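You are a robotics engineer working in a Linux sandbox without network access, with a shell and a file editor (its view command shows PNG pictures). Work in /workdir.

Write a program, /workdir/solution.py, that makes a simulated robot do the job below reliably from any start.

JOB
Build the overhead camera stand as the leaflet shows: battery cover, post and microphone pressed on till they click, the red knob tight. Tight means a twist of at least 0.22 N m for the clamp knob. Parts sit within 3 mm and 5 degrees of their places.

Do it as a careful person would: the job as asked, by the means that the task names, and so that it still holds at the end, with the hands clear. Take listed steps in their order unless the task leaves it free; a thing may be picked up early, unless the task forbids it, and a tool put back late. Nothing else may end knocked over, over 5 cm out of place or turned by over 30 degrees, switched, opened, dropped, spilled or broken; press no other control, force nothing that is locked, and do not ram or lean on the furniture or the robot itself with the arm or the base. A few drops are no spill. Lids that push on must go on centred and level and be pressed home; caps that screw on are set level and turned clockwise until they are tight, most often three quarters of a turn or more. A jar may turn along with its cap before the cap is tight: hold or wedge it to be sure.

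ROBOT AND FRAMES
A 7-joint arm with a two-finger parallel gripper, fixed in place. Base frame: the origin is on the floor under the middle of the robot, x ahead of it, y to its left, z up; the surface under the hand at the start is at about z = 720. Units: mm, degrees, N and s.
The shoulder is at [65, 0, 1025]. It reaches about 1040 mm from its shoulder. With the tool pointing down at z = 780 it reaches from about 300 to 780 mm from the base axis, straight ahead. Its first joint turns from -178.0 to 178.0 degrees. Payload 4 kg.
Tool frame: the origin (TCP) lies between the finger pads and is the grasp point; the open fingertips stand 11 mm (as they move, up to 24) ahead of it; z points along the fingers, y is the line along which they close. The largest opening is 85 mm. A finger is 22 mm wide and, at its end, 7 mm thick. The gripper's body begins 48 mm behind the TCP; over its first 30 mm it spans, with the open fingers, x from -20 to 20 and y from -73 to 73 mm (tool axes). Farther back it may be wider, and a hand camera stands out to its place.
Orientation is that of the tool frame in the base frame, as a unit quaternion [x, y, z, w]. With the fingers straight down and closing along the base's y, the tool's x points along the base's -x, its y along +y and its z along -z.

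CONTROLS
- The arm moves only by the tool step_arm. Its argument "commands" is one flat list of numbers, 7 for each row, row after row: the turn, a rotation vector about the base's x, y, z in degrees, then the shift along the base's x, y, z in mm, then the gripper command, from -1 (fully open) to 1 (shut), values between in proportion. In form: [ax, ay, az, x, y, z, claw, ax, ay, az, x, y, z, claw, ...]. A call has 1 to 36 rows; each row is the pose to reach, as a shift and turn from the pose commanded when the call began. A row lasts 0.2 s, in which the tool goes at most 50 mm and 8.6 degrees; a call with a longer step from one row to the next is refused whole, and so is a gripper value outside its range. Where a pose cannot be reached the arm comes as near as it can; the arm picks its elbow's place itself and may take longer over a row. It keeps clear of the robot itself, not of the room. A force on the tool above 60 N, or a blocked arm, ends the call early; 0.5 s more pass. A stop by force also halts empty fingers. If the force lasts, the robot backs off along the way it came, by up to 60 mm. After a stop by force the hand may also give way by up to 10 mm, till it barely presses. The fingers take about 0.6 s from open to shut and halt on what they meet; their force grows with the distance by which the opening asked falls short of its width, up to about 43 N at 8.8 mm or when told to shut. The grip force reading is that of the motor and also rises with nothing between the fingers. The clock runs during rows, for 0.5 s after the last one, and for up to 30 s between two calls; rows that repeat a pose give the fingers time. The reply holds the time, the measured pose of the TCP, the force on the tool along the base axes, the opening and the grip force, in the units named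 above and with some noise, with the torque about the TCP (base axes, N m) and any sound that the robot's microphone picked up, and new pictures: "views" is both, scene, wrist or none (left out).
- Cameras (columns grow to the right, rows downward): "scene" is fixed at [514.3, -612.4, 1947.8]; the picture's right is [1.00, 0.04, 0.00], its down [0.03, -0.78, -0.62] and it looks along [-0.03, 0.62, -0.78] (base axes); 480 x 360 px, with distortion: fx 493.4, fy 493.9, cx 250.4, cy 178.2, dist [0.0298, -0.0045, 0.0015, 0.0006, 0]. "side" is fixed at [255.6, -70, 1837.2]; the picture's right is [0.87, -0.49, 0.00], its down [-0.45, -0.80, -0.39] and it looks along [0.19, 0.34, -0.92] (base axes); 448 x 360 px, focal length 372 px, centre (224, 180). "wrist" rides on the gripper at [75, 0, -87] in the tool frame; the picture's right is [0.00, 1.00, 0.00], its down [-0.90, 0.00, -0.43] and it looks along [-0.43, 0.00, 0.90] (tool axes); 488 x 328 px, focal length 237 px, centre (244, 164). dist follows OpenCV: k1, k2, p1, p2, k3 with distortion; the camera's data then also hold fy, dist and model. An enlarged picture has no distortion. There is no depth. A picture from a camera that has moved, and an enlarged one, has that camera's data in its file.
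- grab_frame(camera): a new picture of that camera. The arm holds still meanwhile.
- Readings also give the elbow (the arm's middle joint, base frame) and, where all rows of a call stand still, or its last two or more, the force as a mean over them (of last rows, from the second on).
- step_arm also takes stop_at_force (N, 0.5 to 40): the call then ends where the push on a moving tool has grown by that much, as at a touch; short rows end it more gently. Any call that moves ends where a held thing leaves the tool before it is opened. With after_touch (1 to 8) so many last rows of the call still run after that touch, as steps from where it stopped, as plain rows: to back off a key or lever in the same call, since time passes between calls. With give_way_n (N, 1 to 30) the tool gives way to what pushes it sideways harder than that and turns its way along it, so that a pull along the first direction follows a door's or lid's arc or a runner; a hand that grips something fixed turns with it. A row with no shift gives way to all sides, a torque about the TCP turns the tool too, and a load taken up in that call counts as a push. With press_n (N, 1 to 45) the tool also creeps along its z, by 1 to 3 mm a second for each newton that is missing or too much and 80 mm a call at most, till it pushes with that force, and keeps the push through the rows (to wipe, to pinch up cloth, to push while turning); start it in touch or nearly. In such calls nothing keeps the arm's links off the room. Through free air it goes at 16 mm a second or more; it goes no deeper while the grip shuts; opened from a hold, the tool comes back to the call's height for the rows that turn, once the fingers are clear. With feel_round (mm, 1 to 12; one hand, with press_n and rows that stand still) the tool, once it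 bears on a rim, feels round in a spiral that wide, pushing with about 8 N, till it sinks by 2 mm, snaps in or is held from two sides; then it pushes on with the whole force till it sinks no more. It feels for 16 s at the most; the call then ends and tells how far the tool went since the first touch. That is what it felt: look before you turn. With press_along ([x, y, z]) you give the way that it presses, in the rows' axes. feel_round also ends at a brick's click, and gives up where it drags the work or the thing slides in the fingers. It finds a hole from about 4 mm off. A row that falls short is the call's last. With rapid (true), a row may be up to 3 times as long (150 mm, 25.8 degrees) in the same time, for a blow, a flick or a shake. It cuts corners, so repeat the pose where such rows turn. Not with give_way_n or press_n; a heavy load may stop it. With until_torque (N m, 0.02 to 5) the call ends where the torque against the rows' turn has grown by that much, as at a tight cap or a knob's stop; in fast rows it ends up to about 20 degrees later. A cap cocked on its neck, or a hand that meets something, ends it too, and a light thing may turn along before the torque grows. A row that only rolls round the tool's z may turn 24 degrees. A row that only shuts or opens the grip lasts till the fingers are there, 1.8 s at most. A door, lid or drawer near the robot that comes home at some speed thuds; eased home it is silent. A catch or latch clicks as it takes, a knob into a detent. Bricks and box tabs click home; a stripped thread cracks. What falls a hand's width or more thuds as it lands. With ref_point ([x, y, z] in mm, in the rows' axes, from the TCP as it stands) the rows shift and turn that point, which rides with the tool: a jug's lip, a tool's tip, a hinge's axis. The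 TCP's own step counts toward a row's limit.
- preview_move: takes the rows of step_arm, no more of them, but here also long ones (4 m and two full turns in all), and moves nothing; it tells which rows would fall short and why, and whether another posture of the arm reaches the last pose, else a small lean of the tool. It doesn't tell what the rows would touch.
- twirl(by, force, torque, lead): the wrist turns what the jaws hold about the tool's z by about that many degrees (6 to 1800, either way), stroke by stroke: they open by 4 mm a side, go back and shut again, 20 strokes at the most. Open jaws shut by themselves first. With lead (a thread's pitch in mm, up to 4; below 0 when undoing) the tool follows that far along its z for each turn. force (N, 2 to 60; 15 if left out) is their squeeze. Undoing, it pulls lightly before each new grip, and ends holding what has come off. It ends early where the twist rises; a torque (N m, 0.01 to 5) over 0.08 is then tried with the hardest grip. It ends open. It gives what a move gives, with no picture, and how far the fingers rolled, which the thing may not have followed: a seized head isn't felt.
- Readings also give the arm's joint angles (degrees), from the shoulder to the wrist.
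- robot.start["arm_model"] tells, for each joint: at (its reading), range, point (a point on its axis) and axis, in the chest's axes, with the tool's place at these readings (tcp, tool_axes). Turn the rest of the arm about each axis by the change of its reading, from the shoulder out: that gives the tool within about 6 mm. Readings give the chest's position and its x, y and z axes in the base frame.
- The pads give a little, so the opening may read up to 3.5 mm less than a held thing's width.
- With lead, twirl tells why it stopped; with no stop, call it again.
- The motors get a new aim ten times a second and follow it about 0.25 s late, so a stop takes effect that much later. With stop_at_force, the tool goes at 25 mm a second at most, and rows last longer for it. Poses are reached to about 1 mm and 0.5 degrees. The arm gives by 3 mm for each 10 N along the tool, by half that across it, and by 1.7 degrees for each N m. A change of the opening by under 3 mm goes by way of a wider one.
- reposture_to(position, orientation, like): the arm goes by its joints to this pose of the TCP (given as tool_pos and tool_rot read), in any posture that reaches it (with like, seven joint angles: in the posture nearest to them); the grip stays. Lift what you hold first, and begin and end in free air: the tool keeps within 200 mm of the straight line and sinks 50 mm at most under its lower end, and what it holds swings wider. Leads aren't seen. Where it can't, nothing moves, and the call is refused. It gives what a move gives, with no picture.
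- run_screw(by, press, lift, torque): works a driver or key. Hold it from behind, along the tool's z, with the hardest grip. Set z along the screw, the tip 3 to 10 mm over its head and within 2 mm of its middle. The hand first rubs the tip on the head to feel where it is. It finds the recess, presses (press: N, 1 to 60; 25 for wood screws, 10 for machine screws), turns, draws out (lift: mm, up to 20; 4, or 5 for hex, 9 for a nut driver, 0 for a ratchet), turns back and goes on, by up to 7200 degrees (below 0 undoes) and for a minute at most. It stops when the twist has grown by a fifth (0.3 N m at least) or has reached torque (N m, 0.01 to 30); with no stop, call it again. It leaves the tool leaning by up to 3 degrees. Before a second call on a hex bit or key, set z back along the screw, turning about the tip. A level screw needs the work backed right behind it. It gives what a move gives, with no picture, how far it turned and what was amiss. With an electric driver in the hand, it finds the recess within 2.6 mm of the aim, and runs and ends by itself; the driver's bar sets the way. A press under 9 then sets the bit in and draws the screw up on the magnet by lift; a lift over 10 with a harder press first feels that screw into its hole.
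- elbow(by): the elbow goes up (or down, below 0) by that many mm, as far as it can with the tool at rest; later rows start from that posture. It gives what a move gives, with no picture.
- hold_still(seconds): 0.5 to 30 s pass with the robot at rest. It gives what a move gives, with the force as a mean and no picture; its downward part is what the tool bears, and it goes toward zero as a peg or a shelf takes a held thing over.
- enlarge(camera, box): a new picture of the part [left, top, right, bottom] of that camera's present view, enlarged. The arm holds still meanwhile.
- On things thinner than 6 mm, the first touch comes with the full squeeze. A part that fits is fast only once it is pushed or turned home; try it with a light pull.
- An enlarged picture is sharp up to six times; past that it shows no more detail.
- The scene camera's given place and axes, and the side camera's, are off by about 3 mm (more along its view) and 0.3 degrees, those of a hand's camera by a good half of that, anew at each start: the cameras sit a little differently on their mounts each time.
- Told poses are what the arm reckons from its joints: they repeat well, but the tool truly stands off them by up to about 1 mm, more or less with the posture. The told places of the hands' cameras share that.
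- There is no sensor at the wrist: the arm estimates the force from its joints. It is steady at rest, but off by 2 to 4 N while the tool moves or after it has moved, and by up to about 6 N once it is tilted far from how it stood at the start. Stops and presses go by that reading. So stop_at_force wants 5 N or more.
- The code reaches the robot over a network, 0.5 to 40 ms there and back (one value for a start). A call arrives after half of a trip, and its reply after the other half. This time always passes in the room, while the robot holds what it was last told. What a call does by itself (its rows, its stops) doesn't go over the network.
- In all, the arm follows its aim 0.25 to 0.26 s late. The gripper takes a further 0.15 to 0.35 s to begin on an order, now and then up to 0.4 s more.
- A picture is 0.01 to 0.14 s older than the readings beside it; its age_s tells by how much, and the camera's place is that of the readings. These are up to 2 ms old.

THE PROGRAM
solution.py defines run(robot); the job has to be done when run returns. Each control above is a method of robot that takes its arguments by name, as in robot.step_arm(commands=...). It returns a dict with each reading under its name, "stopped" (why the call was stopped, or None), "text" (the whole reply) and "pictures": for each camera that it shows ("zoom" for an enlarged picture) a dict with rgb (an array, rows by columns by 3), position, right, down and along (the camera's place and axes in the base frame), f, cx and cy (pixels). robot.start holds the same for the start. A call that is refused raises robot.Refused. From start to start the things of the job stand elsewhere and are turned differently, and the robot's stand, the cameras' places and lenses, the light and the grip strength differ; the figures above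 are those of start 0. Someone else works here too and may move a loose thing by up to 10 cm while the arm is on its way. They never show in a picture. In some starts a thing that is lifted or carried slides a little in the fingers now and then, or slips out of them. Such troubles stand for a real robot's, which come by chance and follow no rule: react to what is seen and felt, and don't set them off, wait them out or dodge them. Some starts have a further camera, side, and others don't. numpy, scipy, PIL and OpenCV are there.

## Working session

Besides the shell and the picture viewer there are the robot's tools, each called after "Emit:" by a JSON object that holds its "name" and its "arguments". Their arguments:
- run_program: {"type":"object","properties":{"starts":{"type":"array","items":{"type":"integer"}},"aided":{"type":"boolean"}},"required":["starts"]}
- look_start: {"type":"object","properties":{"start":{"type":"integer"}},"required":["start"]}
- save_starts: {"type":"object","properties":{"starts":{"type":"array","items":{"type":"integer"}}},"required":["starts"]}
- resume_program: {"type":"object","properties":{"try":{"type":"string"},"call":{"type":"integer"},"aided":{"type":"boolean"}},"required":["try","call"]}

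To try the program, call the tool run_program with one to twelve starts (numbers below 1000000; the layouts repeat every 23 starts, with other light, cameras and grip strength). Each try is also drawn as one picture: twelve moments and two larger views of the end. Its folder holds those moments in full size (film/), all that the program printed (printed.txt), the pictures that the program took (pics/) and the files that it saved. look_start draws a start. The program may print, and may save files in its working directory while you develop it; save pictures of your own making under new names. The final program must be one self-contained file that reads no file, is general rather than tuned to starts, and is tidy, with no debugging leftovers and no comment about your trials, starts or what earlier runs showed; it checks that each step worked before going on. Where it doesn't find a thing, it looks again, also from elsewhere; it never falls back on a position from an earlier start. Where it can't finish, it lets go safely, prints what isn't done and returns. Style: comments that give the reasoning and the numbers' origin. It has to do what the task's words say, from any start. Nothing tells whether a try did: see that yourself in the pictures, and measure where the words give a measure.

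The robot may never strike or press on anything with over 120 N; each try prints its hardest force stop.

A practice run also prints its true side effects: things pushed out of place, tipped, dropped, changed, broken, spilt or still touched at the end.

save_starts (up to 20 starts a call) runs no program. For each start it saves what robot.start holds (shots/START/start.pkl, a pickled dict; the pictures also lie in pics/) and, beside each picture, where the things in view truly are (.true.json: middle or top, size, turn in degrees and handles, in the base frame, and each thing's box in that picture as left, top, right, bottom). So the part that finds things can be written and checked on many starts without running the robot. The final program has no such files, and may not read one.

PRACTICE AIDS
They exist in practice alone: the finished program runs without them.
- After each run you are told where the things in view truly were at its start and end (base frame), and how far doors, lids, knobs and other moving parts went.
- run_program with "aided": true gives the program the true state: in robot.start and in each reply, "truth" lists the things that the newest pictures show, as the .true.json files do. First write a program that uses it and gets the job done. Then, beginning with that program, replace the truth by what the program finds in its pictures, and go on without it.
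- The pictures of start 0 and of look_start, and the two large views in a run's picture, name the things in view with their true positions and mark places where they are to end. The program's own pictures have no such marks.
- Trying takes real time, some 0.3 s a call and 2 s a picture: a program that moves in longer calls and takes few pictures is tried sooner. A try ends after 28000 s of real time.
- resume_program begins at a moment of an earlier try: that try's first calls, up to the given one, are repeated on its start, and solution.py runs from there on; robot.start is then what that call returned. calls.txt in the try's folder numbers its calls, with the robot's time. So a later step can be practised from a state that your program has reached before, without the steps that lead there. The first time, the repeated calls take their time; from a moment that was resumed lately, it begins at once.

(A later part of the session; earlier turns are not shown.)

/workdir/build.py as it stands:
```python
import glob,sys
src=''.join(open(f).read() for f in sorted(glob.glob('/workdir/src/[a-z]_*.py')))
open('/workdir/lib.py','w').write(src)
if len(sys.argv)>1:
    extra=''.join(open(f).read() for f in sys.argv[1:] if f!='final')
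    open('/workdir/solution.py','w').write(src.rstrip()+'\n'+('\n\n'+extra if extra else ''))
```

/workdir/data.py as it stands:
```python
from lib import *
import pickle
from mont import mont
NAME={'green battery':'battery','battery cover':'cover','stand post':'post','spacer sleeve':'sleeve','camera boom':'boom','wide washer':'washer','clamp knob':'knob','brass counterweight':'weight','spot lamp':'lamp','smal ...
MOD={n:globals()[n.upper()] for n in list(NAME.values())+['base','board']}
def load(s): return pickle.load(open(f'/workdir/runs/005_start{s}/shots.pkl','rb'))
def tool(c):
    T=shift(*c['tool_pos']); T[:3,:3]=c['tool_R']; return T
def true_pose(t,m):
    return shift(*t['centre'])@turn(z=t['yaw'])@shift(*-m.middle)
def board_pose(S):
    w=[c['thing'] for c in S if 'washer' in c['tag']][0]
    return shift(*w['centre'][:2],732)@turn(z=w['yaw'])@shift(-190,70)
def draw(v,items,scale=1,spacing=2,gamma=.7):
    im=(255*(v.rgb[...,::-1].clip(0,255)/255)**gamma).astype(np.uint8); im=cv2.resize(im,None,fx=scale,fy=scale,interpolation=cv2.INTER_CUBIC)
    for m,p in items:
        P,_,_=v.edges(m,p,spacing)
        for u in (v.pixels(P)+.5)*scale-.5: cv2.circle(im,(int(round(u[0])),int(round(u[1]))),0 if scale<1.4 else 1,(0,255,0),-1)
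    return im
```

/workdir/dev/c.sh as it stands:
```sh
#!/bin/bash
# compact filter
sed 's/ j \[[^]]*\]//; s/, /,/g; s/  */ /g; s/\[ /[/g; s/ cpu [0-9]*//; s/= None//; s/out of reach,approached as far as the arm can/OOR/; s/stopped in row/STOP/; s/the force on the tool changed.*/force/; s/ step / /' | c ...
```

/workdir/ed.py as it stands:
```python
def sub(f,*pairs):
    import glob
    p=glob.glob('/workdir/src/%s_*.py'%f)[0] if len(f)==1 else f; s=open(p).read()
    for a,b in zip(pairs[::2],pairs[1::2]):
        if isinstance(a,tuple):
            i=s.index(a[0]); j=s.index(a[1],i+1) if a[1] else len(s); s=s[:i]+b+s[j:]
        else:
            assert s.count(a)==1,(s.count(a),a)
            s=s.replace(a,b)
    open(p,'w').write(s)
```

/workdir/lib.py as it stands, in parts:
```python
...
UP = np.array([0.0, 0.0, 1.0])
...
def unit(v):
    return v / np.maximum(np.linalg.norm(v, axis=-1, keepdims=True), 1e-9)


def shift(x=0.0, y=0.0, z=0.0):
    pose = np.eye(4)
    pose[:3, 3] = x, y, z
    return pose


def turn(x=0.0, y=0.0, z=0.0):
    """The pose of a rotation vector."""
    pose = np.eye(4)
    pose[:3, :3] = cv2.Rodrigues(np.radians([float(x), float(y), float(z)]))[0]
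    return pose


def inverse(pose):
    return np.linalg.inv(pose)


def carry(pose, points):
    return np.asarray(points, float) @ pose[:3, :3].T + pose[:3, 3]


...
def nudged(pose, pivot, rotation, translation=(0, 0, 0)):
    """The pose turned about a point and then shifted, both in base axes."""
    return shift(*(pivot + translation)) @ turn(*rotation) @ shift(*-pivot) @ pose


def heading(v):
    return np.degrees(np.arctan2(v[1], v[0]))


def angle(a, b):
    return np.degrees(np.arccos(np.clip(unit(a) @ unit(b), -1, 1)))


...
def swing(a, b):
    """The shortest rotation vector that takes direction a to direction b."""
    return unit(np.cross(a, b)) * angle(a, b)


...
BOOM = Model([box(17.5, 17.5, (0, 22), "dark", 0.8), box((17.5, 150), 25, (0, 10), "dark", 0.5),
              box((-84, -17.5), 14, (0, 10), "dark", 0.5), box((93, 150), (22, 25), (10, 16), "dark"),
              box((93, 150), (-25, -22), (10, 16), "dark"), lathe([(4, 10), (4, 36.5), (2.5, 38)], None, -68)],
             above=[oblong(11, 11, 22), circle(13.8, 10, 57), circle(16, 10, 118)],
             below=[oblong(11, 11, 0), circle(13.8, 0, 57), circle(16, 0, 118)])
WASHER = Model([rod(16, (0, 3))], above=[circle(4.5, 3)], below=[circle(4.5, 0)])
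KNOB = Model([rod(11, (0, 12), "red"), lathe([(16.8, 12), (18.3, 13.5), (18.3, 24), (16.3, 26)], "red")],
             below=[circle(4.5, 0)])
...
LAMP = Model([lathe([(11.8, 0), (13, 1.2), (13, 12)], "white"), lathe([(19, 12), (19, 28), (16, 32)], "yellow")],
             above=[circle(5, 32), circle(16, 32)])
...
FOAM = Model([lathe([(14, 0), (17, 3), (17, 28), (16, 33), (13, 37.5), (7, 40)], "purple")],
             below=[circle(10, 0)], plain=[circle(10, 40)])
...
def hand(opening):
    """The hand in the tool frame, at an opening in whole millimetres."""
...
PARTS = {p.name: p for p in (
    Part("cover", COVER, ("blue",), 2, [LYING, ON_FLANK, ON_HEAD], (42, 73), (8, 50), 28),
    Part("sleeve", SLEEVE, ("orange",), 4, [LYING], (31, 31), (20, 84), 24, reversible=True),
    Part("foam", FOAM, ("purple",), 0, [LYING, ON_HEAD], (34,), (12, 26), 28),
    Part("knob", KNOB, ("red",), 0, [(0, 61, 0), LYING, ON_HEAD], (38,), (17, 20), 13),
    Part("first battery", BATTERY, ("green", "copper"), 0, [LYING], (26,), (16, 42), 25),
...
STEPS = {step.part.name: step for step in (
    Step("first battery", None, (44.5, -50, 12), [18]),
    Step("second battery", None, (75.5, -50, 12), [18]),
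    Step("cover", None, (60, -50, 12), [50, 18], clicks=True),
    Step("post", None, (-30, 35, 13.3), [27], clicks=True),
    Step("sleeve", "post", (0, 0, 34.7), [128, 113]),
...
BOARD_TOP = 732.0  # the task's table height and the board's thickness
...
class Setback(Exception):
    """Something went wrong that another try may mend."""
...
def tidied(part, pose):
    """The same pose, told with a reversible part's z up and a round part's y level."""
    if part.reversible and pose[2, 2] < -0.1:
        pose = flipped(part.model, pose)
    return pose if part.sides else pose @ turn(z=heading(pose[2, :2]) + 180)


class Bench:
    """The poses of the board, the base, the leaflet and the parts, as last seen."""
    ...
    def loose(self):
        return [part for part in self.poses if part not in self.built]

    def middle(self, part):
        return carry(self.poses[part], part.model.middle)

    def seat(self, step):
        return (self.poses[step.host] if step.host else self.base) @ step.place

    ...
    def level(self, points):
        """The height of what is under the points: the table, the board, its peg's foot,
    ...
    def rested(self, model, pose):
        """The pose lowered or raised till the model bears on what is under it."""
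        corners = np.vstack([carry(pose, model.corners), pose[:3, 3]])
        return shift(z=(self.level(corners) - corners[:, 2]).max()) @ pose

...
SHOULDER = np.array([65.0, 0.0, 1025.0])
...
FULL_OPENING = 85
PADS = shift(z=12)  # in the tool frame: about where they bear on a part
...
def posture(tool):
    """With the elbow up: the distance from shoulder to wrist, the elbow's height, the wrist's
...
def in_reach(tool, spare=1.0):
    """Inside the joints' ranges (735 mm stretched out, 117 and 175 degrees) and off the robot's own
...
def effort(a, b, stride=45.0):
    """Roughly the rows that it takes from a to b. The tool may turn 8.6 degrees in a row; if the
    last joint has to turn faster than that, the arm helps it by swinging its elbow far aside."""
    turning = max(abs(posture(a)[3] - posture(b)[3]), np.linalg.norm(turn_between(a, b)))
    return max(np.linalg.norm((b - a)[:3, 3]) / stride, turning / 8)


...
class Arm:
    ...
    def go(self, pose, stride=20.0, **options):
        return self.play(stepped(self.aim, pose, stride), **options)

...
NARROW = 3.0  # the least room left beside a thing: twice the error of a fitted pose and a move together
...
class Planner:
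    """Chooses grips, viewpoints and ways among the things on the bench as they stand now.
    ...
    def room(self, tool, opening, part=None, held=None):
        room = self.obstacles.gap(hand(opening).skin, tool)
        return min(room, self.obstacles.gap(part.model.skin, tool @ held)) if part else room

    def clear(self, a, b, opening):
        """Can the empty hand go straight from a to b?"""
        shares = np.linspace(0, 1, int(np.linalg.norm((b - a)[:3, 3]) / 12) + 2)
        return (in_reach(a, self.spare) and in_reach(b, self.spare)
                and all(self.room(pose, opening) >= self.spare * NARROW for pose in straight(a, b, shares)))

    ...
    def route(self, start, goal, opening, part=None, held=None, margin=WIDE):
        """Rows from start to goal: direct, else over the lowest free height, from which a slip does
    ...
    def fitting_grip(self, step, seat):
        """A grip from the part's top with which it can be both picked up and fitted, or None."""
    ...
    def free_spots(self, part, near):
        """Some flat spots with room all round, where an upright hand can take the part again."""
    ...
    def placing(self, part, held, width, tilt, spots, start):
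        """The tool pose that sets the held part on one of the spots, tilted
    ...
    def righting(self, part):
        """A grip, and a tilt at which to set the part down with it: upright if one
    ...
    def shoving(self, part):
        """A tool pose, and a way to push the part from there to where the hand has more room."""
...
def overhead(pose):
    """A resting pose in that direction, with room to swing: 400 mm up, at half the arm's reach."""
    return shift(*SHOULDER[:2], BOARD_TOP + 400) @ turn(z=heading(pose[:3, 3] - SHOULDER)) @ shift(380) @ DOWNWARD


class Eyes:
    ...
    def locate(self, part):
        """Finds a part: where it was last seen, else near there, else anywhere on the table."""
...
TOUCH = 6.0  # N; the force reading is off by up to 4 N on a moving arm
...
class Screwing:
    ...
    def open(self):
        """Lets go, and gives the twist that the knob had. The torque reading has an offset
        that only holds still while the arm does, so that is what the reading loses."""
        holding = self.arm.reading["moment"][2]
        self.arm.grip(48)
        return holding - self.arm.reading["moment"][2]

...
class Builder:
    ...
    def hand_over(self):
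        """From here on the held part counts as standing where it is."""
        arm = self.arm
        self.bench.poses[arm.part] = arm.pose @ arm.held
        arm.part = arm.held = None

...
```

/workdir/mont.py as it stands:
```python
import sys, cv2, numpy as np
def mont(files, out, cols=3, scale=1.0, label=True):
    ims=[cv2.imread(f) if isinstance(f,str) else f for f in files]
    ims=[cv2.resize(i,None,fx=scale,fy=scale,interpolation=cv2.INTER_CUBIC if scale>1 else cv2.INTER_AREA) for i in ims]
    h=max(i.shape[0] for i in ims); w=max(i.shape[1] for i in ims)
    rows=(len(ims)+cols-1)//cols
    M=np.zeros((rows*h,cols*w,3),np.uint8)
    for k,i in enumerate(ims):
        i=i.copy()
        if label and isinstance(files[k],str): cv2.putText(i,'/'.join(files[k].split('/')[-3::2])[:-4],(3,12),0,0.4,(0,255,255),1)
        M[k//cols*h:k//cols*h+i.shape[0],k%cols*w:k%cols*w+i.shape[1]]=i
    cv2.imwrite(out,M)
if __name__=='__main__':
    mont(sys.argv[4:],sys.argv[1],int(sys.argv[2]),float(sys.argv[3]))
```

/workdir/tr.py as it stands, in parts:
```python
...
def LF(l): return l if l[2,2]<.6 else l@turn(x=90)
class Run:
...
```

```bash
cd /workdir && cat > tmp/e.py <<'E'
from ed import sub
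sub('h','''        arm = self.arm
        self.bench.poses[arm.part] = arm.pose @ arm.held
        arm.part = arm.held = None
''','''        arm = self.arm
        if arm.part:
            self.bench.poses[arm.part] = arm.pose @ arm.held
            arm.part = arm.held = None
''',
'''        if part.model is FOAM:  # on 4 mm of the microphone it would cock
            arm.go(shift(z=5 - step.bears) @ arm.aim, 1.5, stop_at_force=2 * TOUCH)
''','''        if part.model is FOAM:
            self.slide_on(step)
''',
'''    def push_on(self, part):''','''    def slide_on(self, step):
        """Takes the foam down the microphone. Let go on the tip, it would cock;
        squeezed by just under 2 mm, its hole is round enough and the pads still guide it."""
        self.hand_over()
        self.arm.grip(step.part.widths[0] - 1.8)
        self.arm.go(shift(z=2 - step.bears) @ self.arm.aim, 1.5, stop_at_force=2 * TOUCH)

    def push_on(self, part):''',
'''            planner = Planner(self.bench, spare=0.4)
            for _ in range(2):''','''            planner = Planner(self.bench, spare=0.2)
            for _ in range(2):''',
'''        for _ in range(8):
            self.eyes.locate(part)
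''','''        for moves in range(8):
            self.eyes.locate(part)
            if moves > 2:  # two moves stand anything up, so it is this spot that is no good
                self.bench.snags.append(shift(*self.bench.middle(part)))
''')
sub('f',('''        """The tool pose that sets the held part''','''    def righting('''),'''        """The tool pose that sets the held part on one of the spots, tilted
        by that much about the line between the pads. None if there is none."""
        model, axis, opening = part.model, unit(held[1, :3] * (1, 1, 0)), min(width + 16, FULL_OPENING)
        # Fingertips that stand past the part get there first. It may fall the rest: the flat washer even 12 mm.
        fall = 12 if model is WASHER else 7 * (1 - self.spare) - 1
        attitudes, makeshift = [], None
        for sign in (1, -1) if tilt else (1,):
            pose = turn(*sign * tilt * axis) @ shift(*-model.middle)
            tool = shift(z=-carry(pose, model.corners)[:, 2].min()) @ pose @ inverse(held)
            lowest = carry(tool, hand(width).skin.dots)[:, 2].min()
            if angle(tool[:3, 2], -UP) < 80 - 8 * self.spare and lowest > -fall:
                attitudes.append(shift(z=max(1.5 - lowest, 0)) @ tool)
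        for spot in spots if attitudes else ():
            tools = [shift(*spot) @ turn(z=yaw) @ tool for tool in attitudes for yaw in range(0, 360, 15)]
            # The hand leans most freely sideways, so a part that is to be stood up later should lie that way.
            outward = unit((spot - SHOULDER) * (1, 1, 0))
            tools = [tool for tool in tools if in_reach(tool, self.spare)]
            tools.sort(key=lambda t: effort(start, t) + max(40 - posture(t)[2], 0)
                       + 60 * abs((t @ held)[:3, 2] @ outward) + 100 * (not in_reach(t)))
            for tool in tools:
                if (self.obstacles.gap(model.skin, shift(z=7) @ tool @ held) > 5 + self.spare * NARROW
                        and self.clear(tool, shift(z=30) @ tool, width)
                        and self.clear(tool, tool @ shift(z=-60), opening)):
                    if self.can_take_again(tool, held, opening):
                        return tool
                    makeshift = tool if makeshift is None else makeshift
        return makeshift

    def can_take_again(self, tool, held, opening):
        """Will the next grip on a part that is set down so have room? It comes from halfway
        between above and the part's top. 15 mm up, only other things than the bench can be near."""
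        again = nudged(tool, (tool @ PADS)[:3, 3], swing(tool[:3, 2], -UP - (tool @ held)[:3, 2]), 15 * UP)
        return any(all(in_reach(pose) and self.room(pose, opening) > 10 for pose in (grip, grip @ shift(z=-60)))
                   for grip in (again, again @ turn(z=180)))

''')
E
python3 -c "exec(open('tmp/e.py').read())"; python3 build.py
cat > t13.py <<'E'
# offline: a part anywhere in any rest, followed through the whole chain of moves
from tr import *
import glob,collections,os
def benches():
    if not os.path.exists('tmp/benches.pkl'):
        out={}
        for rn in sorted(glob.glob('runs/02[2-4]_*')+glob.glob('runs/03[2-9]_*')+glob.glob('runs/04*')):
            if not os.path.exists(rn+'/trace.pkl'): continue
            R=Run(rn[5:]); L=int(rn.split('start')[1])%23
            for k,v in R.states.items():
                if k[1]=='do': out.setdefault((L,len(v['built'])),v)
        pickle.dump(out,open('tmp/benches.pkl','wb'))
    return pickle.load(open('tmp/benches.pkl','rb'))
def bench(st):
    b=Bench(st['board'],LF(st['leaflet'])); b.base=st['base']; b.poses={PARTS[k]:v for k,v in st['poses'].items()}; b.built=[PARTS[k] for k in st['built']]; return b
def move(b,P,g,tilt,aim):
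    tool=b.poses[P]@g.tool; Planner(b).route(aim,tool@shift(z=-g.standoff),g.opening); held=inverse(g.tool); mid=b.middle(P); del b.poses[P]
    pl=Planner(b,spare=.2); up=shift(*g.lift)@tool; t=pl.placing(P,held,g.width,tilt,pl.free_spots(P,mid+g.lift),up)
    if t is None: raise Setback('no placing')
    pl.route(up,shift(z=30)@t,g.width,P,held); p=t@held
    if tilt and tilt<90:
        want={KNOB:61,LAMP:60,BOOM:0}[P.model]; p=nudged(p,carry(p,P.model.middle),unit(swing(p[:3,2],UP))*(tilt-want))
    b.poses[P]=tidied(P,b.rested(P.model,p))
def chain(b,P):
    st=STEPS[P.name]; story=[]; aim=overhead(b.base)
    try:
      for k in range(6):
        if k>2: b.snags.append(shift(*b.middle(P)))
        for sp in (1,.3):
            pl=Planner(b,P,sp); g=pl.fitting_grip(st,b.seat(st)@shift(z=st.bears))
            if g: Planner(b).route(aim,b.poses[P]@g.tool@shift(z=-g.standoff),g.opening); return True,story
            g,tilt=pl.righting(P)
            if g: story.append(tilt); move(b,P,g,tilt,aim); break
        else:
            gap=lambda o:o.model.bulk.gap(P.model.skin,inverse(b.poses[o])@b.poses[P],100)
            for o in sorted((p for p in b.loose() if p is not P and gap(p)<50),key=gap):
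                g,tilt=Planner(b,o).righting(o)
                if g: story.append(o.name); move(b,o,g,tilt,aim); break
            else:
                t,w=Planner(b,P,.5).shoving(P)
                if t is None: return False,story+['stuck']
                story.append('shove'); b.snags.append(t); b.poses[P]=b.rested(P.model,shift(*w-4*unit(w))@b.poses[P])
    except Setback as e: return False,story+[str(e)]
    return False,story
def case(seed,B):
    r=np.random.default_rng(seed); i=seed%13; P=PARTS[list(STEPS)[i]]; m=P.model
    ks=[k for k in B if k[1]==i and P.name in B[k]['poses']]; k=ks[r.integers(len(ks))]; b=bench(B[k]); O=Planner(b,P).obstacles
    near=b.middle(P)
    while 1:
        rest=P.rests[r.integers(len(P.rests))]; d=unit(r.normal(size=2))*r.uniform(0,100)
        p=b.rested(m,shift(*near[:2]+d,BOARD_TOP+20)@turn(z=r.uniform(0,360))@rest@shift(*-m.middle))
        if O.gap(m.skin,p)>1.5 and np.hypot(*carry(p,m.middle)[:2])<905 and np.ptp(b.level(carry(p,m.skin.dots)))==0: break
    b.poses[P]=p; return k,b,P
if __name__=='__main__':
    B=benches(); C=collections.Counter()
    for seed in range(int(sys.argv[1]),int(sys.argv[2])):
        k,b,P=case(seed,B); p=b.poses[P]; t0=time.time(); good,story=chain(b,P); C[good,len(story)]+=1
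        if not good or len(story)>3: print(seed,k,P.name,np.round(carry(inverse(b.board)@p,P.model.middle)),'r',round(np.hypot(*p[:2,3])),'tilt',round(angle(p[:3,2],UP)),story,round(time.time()-t0),flush=True)
    print(sorted(C.items()))
E
export OMP_NUM_THREADS=1; python3 t13.py 0 1; (timeout 550 python3 t13.py 1 130 > tmp/a.txt &  timeout 550 python3 t13.py 130 260 > tmp/b.txt; wait); cat tmp/a.txt tmp/b.txt
```

```text
[((True, 1), 1)]
[((True, 0), 49), ((True, 1), 53), ((True, 2), 27)]
[((True, 0), 55), ((True, 1), 50), ((True, 2), 25)]
```

```bash
cd /workdir && export OMP_NUM_THREADS=1; cat > tmp/q.py <<'E'
from t13 import *
B=benches()
for k in sorted(B):
    name=list(STEPS)[k[1]]; b=bench(B[k])
    if PARTS[name] in b.poses:
        good,story=chain(b,PARTS[name])
        if not good or len(story)>1: print(k,name,good,story)
R=Run('032_start17'); b=R.bench(495,'stand_up'); print(chain(b,PARTS['camera']))
b=R.bench(495,'stand_up'); print(chain(b,PARTS['foam']) if 0 else '')
E
python3 -c "exec(open('tmp/q.py').read())"; (timeout 500 python3 t13.py 260 560 > tmp/a.txt &  timeout 500 python3 t13.py 560 860 > tmp/b.txt; wait); cat tmp/a.txt tmp/b.txt
```

```text
(1, 0) first battery True [90, 0]
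(2, 3) post True [90, 0]
(2, 9) lamp True [75, 0]
(8, 12) foam True [90, 0]
(9, 12) foam True [90, 0]
(12, 3) post True [90, 0]
(14, 9) lamp True [75, 0]
(15, 3) post True [90, 0]
(17, 10) camera True [90, 0]
(18, 12) foam True [90, 0]
(True, [90, 0])

288 (6, 2) cover [-330.  263.    9.] r 825 tilt 90 ['shove', 'shove', 'shove', 0] 1
340 (12, 2) cover [-265.  234.   24.] r 764 tilt 90 ['post', 'shove', 'shove', 0] 1
354 (14, 3) post [-506.   67.    1.] r 839 tilt 93 ['shove', 'shove', 'shove', 'shove', 'shove', 'shove'] 1
432 (14, 3) post [-464.  166.    1.] r 914 tilt 93 ['shove', 'shove', 'shove', 0] 1
[((False, 6), 1), ((True, 0), 144), ((True, 1), 97), ((True, 2), 54), ((True, 3), 1), ((True, 4), 3)]
613 (9, 2) cover [-280.  213.    9.] r 805 tilt 90 ['shove', 'shove', 'shove', 'shove', 0] 1
738 (11, 10) camera [265. 187.   9.] r 818 tilt 90 ['shove', 'shove', 'shove', 'shove', 'shove', 90] 1
[((False, 6), 1), ((True, 0), 131), ((True, 1), 105), ((True, 2), 62), ((True, 5), 1)]
```

```bash
cd /workdir && export OMP_NUM_THREADS=1; cat > tmp/e.py <<'E'
from ed import sub
sub('f','''            # The hand widens by half its height, up to 50 mm; behind the base it can't lean either.
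''','''            # The hand widens by half its height, up to 50 mm. Behind the base, or far out, it can't lean either.
''',
'''            return min((apart - np.minimum((column[:, 2] - floor) / 2, 50)).min(), 45) - max(behind, 0) / 6
''','''            far_out = np.hypot(*(waist + way - SHOULDER)[:2]) - 600
            return min((apart - np.minimum((column[:, 2] - floor) / 2, 50)).min(), 45) - max(behind, far_out, 0) / 6
''')
E
python3 -c "exec(open('tmp/e.py').read())"; python3 build.py dev/trace.py; (timeout 500 python3 t13.py 260 860 > tmp/a.txt &  (timeout 500 python3 t9.py real; timeout 400 python3 t9.py 0 130) > tmp/b.txt; wait); cat tmp/a.txt tmp/b.txt
```

```text
288 (6, 2) cover [-330.  263.    9.] r 825 tilt 90 ['shove', 'shove', 90, 0] 1
340 (12, 2) cover [-265.  234.   24.] r 764 tilt 90 ['post', 'shove', 'shove', 90, 0] 1
613 (9, 2) cover [-280.  213.    9.] r 805 tilt 90 ['shove', 'shove', 'shove', 'shove', 'shove', 'shove'] 1
738 (11, 10) camera [265. 187.   9.] r 818 tilt 90 ['shove', 'shove', 'shove', 'shove', 'shove', 'stuck'] 6
[((False, 6), 2), ((True, 0), 275), ((True, 1), 202), ((True, 2), 118), ((True, 3), 1), ((True, 4), 1), ((True, 5), 1)]
23 (True, [[-22.0, 13.0]]) 20
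2 (True, [[13.0, 48.0]]) 21
6 (True, [[31.0, 116.0]]) 19
8 (True, [[80.0, -0.0], [22.0, 12.0], [77.0, 21.0]]) 44
21 weight [74. -1. 32.] [0.85 0.53 0.  ] [[-24.0, -7.0], 'stuck'] 51
24 mic [21. 23. 21.] [-0.92 -0.39  0.  ] ['stuck'] 93
```

```bash
cd /workdir && export OMP_NUM_THREADS=1; cat > tmp/q.py <<'E'
from t13 import *
B=benches()
for seed in (613,738,340):
    k,b,P=case(seed,B); L=inverse(b.board)@b.leaflet; print(seed,P.name,'leaflet',L[:3,3],heading(L[:3,0]),'shoulder',carry(inverse(b.board),SHOULDER))
    print([(p.name,np.round(carry(inverse(b.board),b.middle(p))[:2])) for p in b.loose() if np.linalg.norm(b.middle(p)-b.middle(P))<170])
    for i in range(5):
        Q=inverse(b.board)@b.poses[P]
        t,w=Planner(b,P,.5).shoving(P)
        if t is None: break
        print('  ',np.round(carry(Q,P.model.middle)),Q[:3,2],'->',w@b.board[:3,:3])
        b.snags.append(t); b.poses[P]=b.rested(P.model,shift(*w-4*unit(w))@b.poses[P])
E
python3 -c "exec(open('tmp/q.py').read())"
```

```text
613 cover leaflet [-33.83 244.16 -11.81] -3.967165450165232 shoulder [ -91.63 -533.44  293.17]
[('cover', array([-280.,  213.])), ('sleeve', array([-328.,  109.])), ('mic', array([-350.,   69.]))]
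   [-280.  213.    9.] [0.98 0.19 0.  ] -> [ 77.27 -20.71   0.01]
   [-207.  193.    9.] [0.98 0.19 0.  ] -> [-21.65  12.5   -0.  ]
   [-225.  203.    9.] [0.98 0.19 0.  ] -> [80.   -0.    0.01]
   [-149.  203.    9.] [0.98 0.19 0.  ] -> [-80.     0.    -0.01]
   [-225.  203.    9.] [0.98 0.19 0.  ] -> [80.   -0.    0.01]
738 camera leaflet [ 98.23 218.25 -11.94] 4.302316139422987 shoulder [ -93.56 -482.36  293.09]
[('camera', array([265., 187.]))]
   [265. 187.   9.] [ 0.95 -0.32  0.  ] -> [-24.15   6.47  -0.  ]
   [245. 193.   9.] [ 0.95 -0.32  0.  ] -> [-80.   0.  -0.]
   [169. 193.   9.] [ 0.95 -0.32  0.  ] -> [-80.   0.  -0.]
   [ 93. 193.   9.] [ 0.95 -0.32  0.  ] -> [80. -0.  0.]
   [169. 193.   9.] [ 0.95 -0.32  0.  ] -> [-80.   0.  -0.]
340 cover leaflet [ 76.03 221.99 -12.16] 8.557918513846685 shoulder [-143.35 -483.07  292.84]
[('cover', array([-265.,  234.])), ('post', array([-198.,  258.]))]
```

Emit:
{"name": "run_program", "arguments": {"starts": [19,20,21,22,40,41]}}

```text
start 19: the program ran to its end; ended at 1158 s after 716 calls; force stops 0; side effects: none; picture: runs/035_start19/film.png
truly, at the start (base frame, mm): green battery middle [72.0, 698.0, 733.0], turned 41.0 degrees; green battery middle [129.0, 578.0, 757.0], turned -85.0 degrees; spacer sleeve middle [484.0, 477.0, 736.0], turned -22.0 degrees; camera boom middle [264.0, 219.0, 751.0], turned -39.0 degrees; wide washer middle [416.0, 162.0, 741.0], turned -45.0 degrees; brass counterweight middle [570.0, 337.0, 738.0], turned -56.0 degrees; spot lamp middle [552.0, 237.0, 748.0], turned -172.0 degrees; small camera middle [669.0, 212.0, 754.0], turned 28.0 degrees; foam windscreen middle [651.0, 45.0, 740.0], turned -68.0 degrees; battery cover middle [286.0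, 598.0, 760.0], turned 95.0 degrees; stand post middle [192.0, 543.0, 813.0], turned 172.0 degrees; clamp knob middle [363.0, 76.0, 733.0], turned -159.0 degrees; pencil microphone middle [134.0, 643.0, 769.0], turned -45.0 degrees; camera stand base middle [370.0, 385.0, 752.0], turned -45.0 degrees; camera parts board middle [332.0, 346.0, 740.0], turned -45.0 degrees
truly, at the end (base frame, mm): green battery middle [367.0, 319.0, 769.0], turned -76.0 degrees; green battery middle [388.0, 297.0, 769.0], turned 125.0 degrees; spacer sleeve middle [374.0, 431.0, 826.0], turned -136.0 degrees; camera boom middle [397.0, 408.0, 891.0], turned -46.0 degrees; wide washer middle [374.0, 432.0, 895.0], turned -53.0 degrees; brass counterweight middle [327.0, 481.0, 893.0], turned 57.0 degrees; spot lamp middle [414.0, 391.0, 886.0], turned -101.0 degrees; small camera middle [457.0, 347.0, 888.0], turned -46.0 degrees; foam windscreen middle [268.0, 417.0, 813.0], turned -14.0 degrees; battery cover middle [378.0, 307.0, 772.0], turned -45.0 degrees; stand post middle [374.0, 431.0, 826.0], turned 134.0 degrees; clamp knob middle [374.0, 431.0, 910.0], turned -22.0 degrees; pencil microphone middle [268.0, 417.0, 782.0], turned -42.0 degrees; camera stand base middle [371.0, 385.0, 752.0], turned -45.0 degrees; camera parts board middle [332.0, 346.0, 740.0], turned -45.0 degrees
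first battery: it has slipped out of the fingers
The stand is built.

start 20: the program ran to its end; ended at 940 s after 584 calls; force stops 0; side effects: none; picture: runs/035_start20/film.png
truly, at the start (base frame, mm): green battery middle [219.0, 479.0, 757.0], turned 120.0 degrees; green battery middle [43.0, 668.0, 745.0], turned 166.0 degrees; spacer sleeve middle [83.0, 504.0, 778.0], turned -180.0 degrees; camera boom middle [305.0, 285.0, 751.0], turned -59.0 degrees; wide washer middle [452.0, 197.0, 741.0], turned -45.0 degrees; brass counterweight middle [436.0, 88.0, 739.0], turned 23.0 degrees; spot lamp middle [740.0, 147.0, 736.0], turned -159.0 degrees; small camera middle [597.0, 281.0, 754.0], turned 91.0 degrees; foam windscreen middle [510.0, 134.0, 752.0], turned 110.0 degrees; battery cover middle [358.0, 636.0, 756.0], turned 56.0 degrees; stand post middle [287.0, 659.0, 813.0], turned -155.0 degrees; clamp knob middle [614.0, 55.0, 733.0], turned 79.0 degrees; pencil microphone middle [169.0, 678.0, 769.0], turned -45.0 degrees; camera parts board middle [367.0, 381.0, 740.0], turned -45.0 degrees; camera stand base middle [406.0, 420.0, 752.0], turned -45.0 degrees
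truly, at the end (base frame, mm): green battery middle [403.0, 353.0, 769.0], turned 98.0 degrees; green battery middle [424.0, 331.0, 769.0], turned -134.0 degrees; spacer sleeve middle [409.0, 466.0, 826.0], turned 134.0 degrees; camera boom middle [433.0, 442.0, 891.0], turned -46.0 degrees; wide washer middle [410.0, 467.0, 895.0], turned -22.0 degrees; brass counterweight middle [362.0, 515.0, 893.0], turned 102.0 degrees; spot lamp middle [449.0, 425.0, 886.0], turned -64.0 degrees; small camera middle [492.0, 381.0, 888.0], turned -47.0 degrees; foam windscreen middle [303.0, 451.0, 813.0], turned 146.0 degrees; battery cover middle [413.0, 342.0, 772.0], turned -45.0 degrees; stand post middle [410.0, 466.0, 826.0], turned 135.0 degrees; clamp knob middle [410.0, 466.0, 910.0], turned -132.0 degrees; pencil microphone middle [304.0, 452.0, 782.0], turned -34.0 degrees; camera parts board middle [367.0, 381.0, 740.0], turned -45.0 degrees; camera stand base middle [406.0, 420.0, 752.0], turned -45.0 degrees
truly, parts that move: door lever turns from 0 (shut) to 40 (open) degrees: -0 at the start, -0 to -0 on the way, -0 at the end
second battery: it has slipped out of the fingers
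The stand is built.

start 21: the program ran to its end; ended at 1146 s after 667 calls; force stops 0; side effects: none; picture: runs/035_start21/film.png
truly, at the start (base frame, mm): green battery middle [139.0, 513.0, 745.0], turned 63.0 degrees; green battery middle [343.0, 610.0, 757.0], turned 142.0 degrees; spacer sleeve middle [292.0, 425.0, 778.0], turned -3.0 degrees; camera boom middle [453.0, 68.0, 748.0], turned -40.0 degrees; wide washer middle [558.0, 91.0, 741.0], turned -45.0 degrees; brass counterweight middle [750.0, 238.0, 731.0], turned 2.0 degrees; spot lamp middle [826.0, 14.0, 736.0], turned -155.0 degrees; small camera middle [641.0, 122.0, 754.0], turned 166.0 degrees; foam windscreen middle [695.0, 19.0, 752.0], turned -172.0 degrees; battery cover middle [266.0, 658.0, 748.0], turned 38.0 degrees; stand post middle [453.0, 504.0, 813.0], turned 127.0 degrees; clamp knob middle [788.0, 170.0, 745.0], turned 62.0 degrees; pencil microphone middle [275.0, 572.0, 769.0], turned -45.0 degrees; camera parts board middle [473.0, 275.0, 740.0], turned -45.0 degrees
truly, at the end (base frame, mm): green battery middle [530.0, 226.0, 769.0], turned -68.0 degrees; green battery middle [509.0, 247.0, 769.0], turned 100.0 degrees; spacer sleeve middle [516.0, 360.0, 826.0], turned -47.0 degrees; camera boom middle [539.0, 337.0, 891.0], turned -45.0 degrees; wide washer middle [516.0, 361.0, 895.0], turned -52.0 degrees; brass counterweight middle [469.0, 409.0, 893.0], turned 148.0 degrees; spot lamp middle [556.0, 321.0, 886.0], turned -130.0 degrees; small camera middle [599.0, 277.0, 888.0], turned 135.0 degrees; foam windscreen middle [409.0, 346.0, 813.0], turned -138.0 degrees; battery cover middle [519.0, 236.0, 772.0], turned -45.0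 degrees; stand post middle [516.0, 360.0, 826.0], turned 134.0 degrees; clamp knob middle [516.0, 360.0, 910.0], turned -140.0 degrees; pencil microphone middle [410.0, 346.0, 782.0], turned -22.0 degrees; camera parts board middle [473.0, 275.0, 740.0], turned -45.0 degrees; camera stand base middle [512.0, 314.0, 752.0], turned -45.0 degrees
truly, parts that move: door lever turns from 0 (shut) to 40 (open) degrees: -0 at the start, -0 to -0 on the way, -0 at the end
The stand is built.

start 22: the program ran to its end; ended at 847 s after 509 calls; force stops 0; side effects: none; picture: runs/035_start22/film.png
truly, at the start (base frame, mm): green battery middle [280.0, 652.0, 757.0], turned 117.0 degrees; green battery middle [349.0, 573.0, 757.0], turned 86.0 degrees; spacer sleeve middle [201.0, 542.0, 778.0], turned 127.0 degrees; camera boom middle [301.0, 269.0, 751.0], turned -60.0 degrees; wide washer middle [487.0, 162.0, 741.0], turned -45.0 degrees; brass counterweight middle [562.0, 52.0, 743.0], turned -128.0 degrees; spot lamp middle [566.0, 141.0, 748.0], turned 53.0 degrees; small camera middle [762.0, 74.0, 742.0], turned -63.0 degrees; foam windscreen middle [419.0, 87.0, 740.0], turned 66.0 degrees; battery cover middle [131.0, 458.0, 760.0], turned -30.0 degrees; stand post middle [126.0, 658.0, 801.0], turned 156.0 degrees; clamp knob middle [664.0, 161.0, 745.0], turned -87.0 degrees; pencil microphone middle [204.0, 643.0, 769.0], turned -45.0 degrees
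truly, at the end (base frame, mm): green battery middle [437.0, 318.0, 769.0], turned 100.0 degrees; green battery middle [459.0, 297.0, 769.0], turned -12.0 degrees; spacer sleeve middle [444.0, 431.0, 826.0], turned 134.0 degrees; camera boom middle [468.0, 408.0, 891.0], turned -46.0 degrees; wide washer middle [444.0, 432.0, 895.0], turned -56.0 degrees; brass counterweight middle [398.0, 481.0, 893.0], turned -92.0 degrees; spot lamp middle [485.0, 391.0, 886.0], turned 18.0 degrees; small camera middle [527.0, 348.0, 888.0], turned -46.0 degrees; foam windscreen middle [339.0, 416.0, 813.0], turned 118.0 degrees; battery cover middle [448.0, 307.0, 772.0], turned 135.0 degrees; stand post middle [444.0, 431.0, 826.0], turned 135.0 degrees; clamp knob middle [444.0, 431.0, 910.0], turned 31.0 degrees; pencil microphone middle [338.0, 417.0, 782.0], turned -31.0 degrees; camera parts board middle [402.0, 346.0, 740.0], turned -45.0 degrees; camera stand base middle [441.0, 385.0, 752.0], turned -45.0 degrees
truly, parts that move: door lever turns from 0 (shut) to 40 (open) degrees: -0 at the start, -0 to -0 on the way, -0 at the end
The stand is built.

start 40: the program ran to its end; ended at 975 s after 578 calls; force stops 0; side effects: none; picture: runs/035_start40/film.png
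truly, at the start (base frame, mm): green battery middle [175.0, 574.0, 745.0], turned -150.0 degrees; green battery middle [280.0, 267.0, 757.0], turned -179.0 degrees; spacer sleeve middle [434.0, 486.0, 778.0], turned -88.0 degrees; camera boom middle [141.0, 376.0, 747.0], turned -38.0 degrees; wide washer middle [558.0, 91.0, 741.0], turned -45.0 degrees; brass counterweight middle [558.0, -39.0, 738.0], turned -179.0 degrees; spot lamp middle [376.0, 225.0, 748.0], turned -138.0 degrees; small camera middle [781.0, 255.0, 741.0], turned -30.0 degrees; foam windscreen middle [904.0, 22.0, 737.0], turned -136.0 degrees; battery cover middle [194.0, 518.0, 760.0], turned -140.0 degrees; stand post middle [326.0, 589.0, 813.0], turned 70.0 degrees; clamp knob middle [769.0, 50.0, 745.0], turned -34.0 degrees; pencil microphone middle [275.0, 572.0, 769.0], turned -45.0 degrees; camera parts board middle [473.0, 275.0, 740.0], turned -45.0 degrees; camera stand base middle [512.0, 314.0, 752.0], turned -45.0 degrees; camera stand leaflet middle [632.0, 573.0, 853.0], turned -41.0 degrees
truly, at the end (base frame, mm): green battery middle [509.0, 248.0, 769.0], turned 131.0 degrees; green battery middle [530.0, 227.0, 769.0], turned 91.0 degrees; spacer sleeve middle [515.0, 361.0, 826.0], turned -135.0 degrees; camera boom middle [539.0, 338.0, 891.0], turned -45.0 degrees; wide washer middle [516.0, 362.0, 895.0], turned -53.0 degrees; brass counterweight middle [469.0, 410.0, 893.0], turned -40.0 degrees; spot lamp middle [557.0, 322.0, 886.0], turned 176.0 degrees; small camera middle [599.0, 278.0, 888.0], turned -45.0 degrees; foam windscreen middle [410.0, 347.0, 813.0], turned -64.0 degrees; battery cover middle [519.0, 237.0, 772.0], turned 135.0 degrees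; stand post middle [516.0, 361.0, 826.0], turned 45.0 degrees; clamp knob middle [516.0, 361.0, 910.0], turned 104.0 degrees; pencil microphone middle [410.0, 347.0, 782.0], turned -22.0 degrees; camera parts board middle [473.0, 275.0, 740.0], turned -45.0 degrees; camera stand base middle [512.0, 315.0, 752.0], turned -45.0 degrees
camera: it has slipped out of the fingers
The stand is built.

start 41: the program ran to its end; ended at 886 s after 539 calls; force stops 0; side effects: none; picture: runs/035_start41/film.png
truly, at the start (base frame, mm): green battery middle [221.0, 519.0, 757.0], turned -91.0 degrees; green battery middle [142.0, 304.0, 745.0], turned -66.0 degrees; spacer sleeve middle [17.0, 451.0, 778.0], turned -43.0 degrees; camera boom middle [305.0, 245.0, 751.0], turned -45.0 degrees; wide washer middle [452.0, 127.0, 741.0], turned -45.0 degrees; brass counterweight middle [724.0, 184.0, 738.0], turned 31.0 degrees; spot lamp middle [293.0, 152.0, 736.0], turned -53.0 degrees; small camera middle [637.0, -3.0, 742.0], turned -33.0 degrees; foam windscreen middle [700.0, 285.0, 740.0], turned 178.0 degrees; battery cover middle [64.0, 628.0, 748.0], turned 164.0 degrees; stand post middle [93.0, 468.0, 813.0], turned -14.0 degrees; clamp knob middle [697.0, 108.0, 745.0], turned -173.0 degrees; pencil microphone middle [169.0, 607.0, 769.0], turned -45.0 degrees; camera stand base middle [406.0, 349.0, 752.0], turned -45.0 degrees; camera parts board middle [367.0, 310.0, 740.0], turned -45.0 degrees; camera stand leaflet middle [553.0, 558.0, 853.0], turned -51.0 degrees
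truly, at the end (base frame, mm): green battery middle [402.0, 284.0, 769.0], turned -126.0 degrees; green battery middle [423.0, 262.0, 769.0], turned 176.0 degrees; spacer sleeve middle [409.0, 396.0, 826.0], turned -135.0 degrees; camera boom middle [433.0, 373.0, 891.0], turned -46.0 degrees; wide washer middle [410.0, 397.0, 895.0], turned -70.0 degrees; brass counterweight middle [362.0, 445.0, 893.0], turned 122.0 degrees; spot lamp middle [450.0, 355.0, 886.0], turned -107.0 degrees; small camera middle [491.0, 312.0, 888.0], turned -46.0 degrees; foam windscreen middle [303.0, 382.0, 813.0], turned -105.0 degrees; battery cover middle [413.0, 272.0, 772.0], turned -45.0 degrees; stand post middle [409.0, 396.0, 826.0], turned -45.0 degrees; clamp knob middle [409.0, 396.0, 910.0], turned -46.0 degrees; pencil microphone middle [303.0, 382.0, 782.0], turned -30.0 degrees; camera stand base middle [406.0, 350.0, 752.0], turned -45.0 degrees; camera parts board middle [367.0, 311.0, 740.0], turned -45.0 degrees
truly, parts that move: door lever turns from 0 (shut) to 40 (open) degrees: -0 at the start, -0 to -0 on the way, -0 at the end
The stand is built.
```

```bash
cd /workdir && ls runs/035_start20 runs/035_start20/film | head -30; for r in runs/035_* runs/032_start1[3-6]; do echo "$r: foam $(grep '< inspect foam' $r/log.txt | sed 's/.*= //; s/ cpu.*//' | tr '\n' ' ') miss $(grep '< boom_miss' $r/log.txt | sed 's/.*= //; s/ cpu.*//' | tr '\n' ' ') torque $(grep '< open' $r/log.txt | sed 's/.*= //; s/ cpu.*//' | awk '$1>0.1' | tr '\n' ' ') pops $(grep -c "'pop" $r/log.txt)"; done; for s in 19 20 40; do echo == $s; n=$(grep -n -m1 "slipped" runs/035_start$s/log.txt | cut -d: -f1); sed -n $((n-16)),$((n))p runs/035_start$s/log.txt | grep -v match | dev/c.sh 140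; done
```

```text
runs/035_start20:
calls.txt
film
film.png
log.txt
pics
printed.txt
solution.py
trace.pkl

runs/035_start20/film:
00_0s.png
01_26s.png
02_96s.png
03_120s.png
04_178s.png
05_224s.png
06_314s.png
07_389s.png
08_539s.png
09_665s.png
10_866s.png
11_940s.png
runs/035_start19: foam True  miss -0.95 -1.05 -1.15 -0.65  torque 0.11 0.29 0.63 0.15 0.15 0.23 0.28 0.39 0.15 0.33 0.71  pops 0
runs/035_start20: foam True  miss -0.66 -1.99  torque 0.35  pops 0
runs/035_start21: foam True  miss -3.23 -2.13 -1.33 0.10 -1.51  torque 0.20 0.55 0.15 0.32 0.44 0.29 0.36 0.18 0.56  pops 0
runs/035_start22: foam True  miss -1.54 -0.70 -0.40  torque 0.25 0.65 0.26 0.49  pops 0
runs/035_start40: foam True  miss 0.61 0.64  torque 0.16 0.47  pops 0
runs/035_start41: foam True  miss -0.45 -1.34  torque 0.33 0.51  pops 0
runs/032_start13: foam False False True  miss 0.37 0.54  torque 0.24 0.52  pops 0
runs/032_start14: foam True  miss -1.04 -0.01 0.03  torque 0.44 0.31 0.43  pops 0
runs/032_start15: foam True  miss -0.72 -0.29  torque 0.38  pops 1
runs/032_start16: foam True  miss -0.49 -0.20  torque 0.17 0.12 0.38  pops 0
== 19
 < fitting_grip first battery  
 > stand_up first battery 1.00 @ 53
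 < righting first battery = grip(pitch 90 tcp [-14. 0. 25.] open 50 lift [0. 0. 35.]) 90 
 > pick first battery grip(pitch 90 tcp [-14. 0. 25.] open 50 lift [0. 0. 35.]) @ 53
 . 54 26 t 97.0 [72.2,696.2,806.3] F [-0.8,-1.2,-1.6] Mz -0.06 w 49.9 0.1 
 . 56 6 9.0 t 98.8 [72.3,696.4,776.1] F [-0.5,1.3,0.8] Mz 0.09 w 49.9 0.0 
 . 57 8 9.0 t 100.9 [71.9,697.1,747.0] F [0.3,1.3,-0.4] Mz 0.08 w 49.9 0.1 
 . 58 2 t 102.2 [72.0,697.6,746.6] F [0.0,0.7,0.0] Mz 0.17 w 25.1 29.1 
 . 59 5 t 103.7 [72.1,697.7,782.4] F [-0.1,-1.7,-1.0] Mz 0.06 w 25.1 28.6 
 < pick first battery  
 > set_down 90 @ 59
 < look_at_held  held [-25.1 -0.2 13.4] [57.3 0. ]
 . 61 8 t 105.9 [38.9,550.6,787.7] F [0.3,-0.4,-1.1] Mz 0.02 w 0.0 23.9 STOP 8: the held thing left the tool; the commande 
 ! set_down SETBACK it has slipped out of the fingers
== 20
 . 84 29 t 130.3 [-6.2,675.4,895.2] F [1.0,0.6,0.5] Mz -0.15 w 39.6 0.0 
 < look_closely second battery = True 
 < fitting_grip second battery = grip(pitch 0 tcp [0. 0. 49.] open 50 lift [0. 0. 35.]) 
 > pick second battery grip(pitch 0 tcp [0. 0. 49.] open 50 lift [0. 0. 35.]) @ 85
 . 86 12 t 133.4 [44.7,667.6,816.3] F [0.1,-0.2,0.4] Mz -0.1 w 49.7 0.1 
 . 88 5 9.0 t 135.0 [42.8,668.9,792.3] F [0.3,-1.1,1.1] Mz 0.01 w 49.7 0.1 
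 . 89 6 9.0 t 136.7 [43.6,668.0,769.8] F [1.0,0.3,2.4] Mz 0.05 w 49.7 0.1 
 . 90 2 t 138.2 [43.6,668.1,770.1] F [-0.3,0.3,1.6] Mz 0.0 w 25.6 29.8 
 . 91 5 t 139.7 [43.5,667.9,805.7] F [2.3,-0.5,-1.5] Mz -0.16 w 25.6 29.6 
 < pick second battery  
 < fetch second battery  
 > take_aim second battery @ 91
 . 92 23 t 143.5 [363.6,494.9,864.7] F [0.3,0.1,-0.9] Mz -0.07 w 0.0 22.8 STOP 16: the held thing left the tool; the command 
 ! take_aim SETBACK it has slipped out of the fingers
== 40
 . 454 17 t 761.2 [702.2,162.6,919.5] F [1.6,-2.0,-1.1] Mz 0.17 w 72.0 0.0 
 < look_closely camera = True 
 < fitting_grip camera = grip(pitch 0 tcp [0. 0. 48.] open 66 lift [0. 0. 35.]) 
 > pick camera grip(pitch 0 tcp [0. 0. 48.] open 66 lift [0. 0. 35.]) @ 455
 . 456 9 t 763.7 [684.3,149.6,820.5] F [2.5,-0.9,0.6] Mz 0.01 w 66.0 0.1 
 . 458 5 9.0 t 765.3 [684.4,148.3,800.1] F [2.3,-0.2,-0.3] Mz 0.15 w 66.0 0.1 
 . 459 6 9.0 t 767.0 [684.0,149.1,780.6] F [1.3,0.7,1.2] Mz 0.0 w 66.0 0.1 
 . 460 2 t 768.5 [683.9,149.2,780.5] F [0.1,1.0,0.1] Mz 0.11 w 42.0 32.4 
 . 461 5 t 770.0 [684.0,149.1,816.2] F [2.9,1.0,-2.6] Mz -0.05 w 42.0 33.2 
 < pick camera  
 < fetch camera  
 > take_aim camera @ 461
 . 462 14 t 771.8 [684.3,149.0,952.2] F [1.5,2.0,2.2] Mz 0.04 w 0.0 17.1 STOP 6: the held thing left the tool; the commande 
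 ! take_aim SETBACK it has slipped out of the fingers
```

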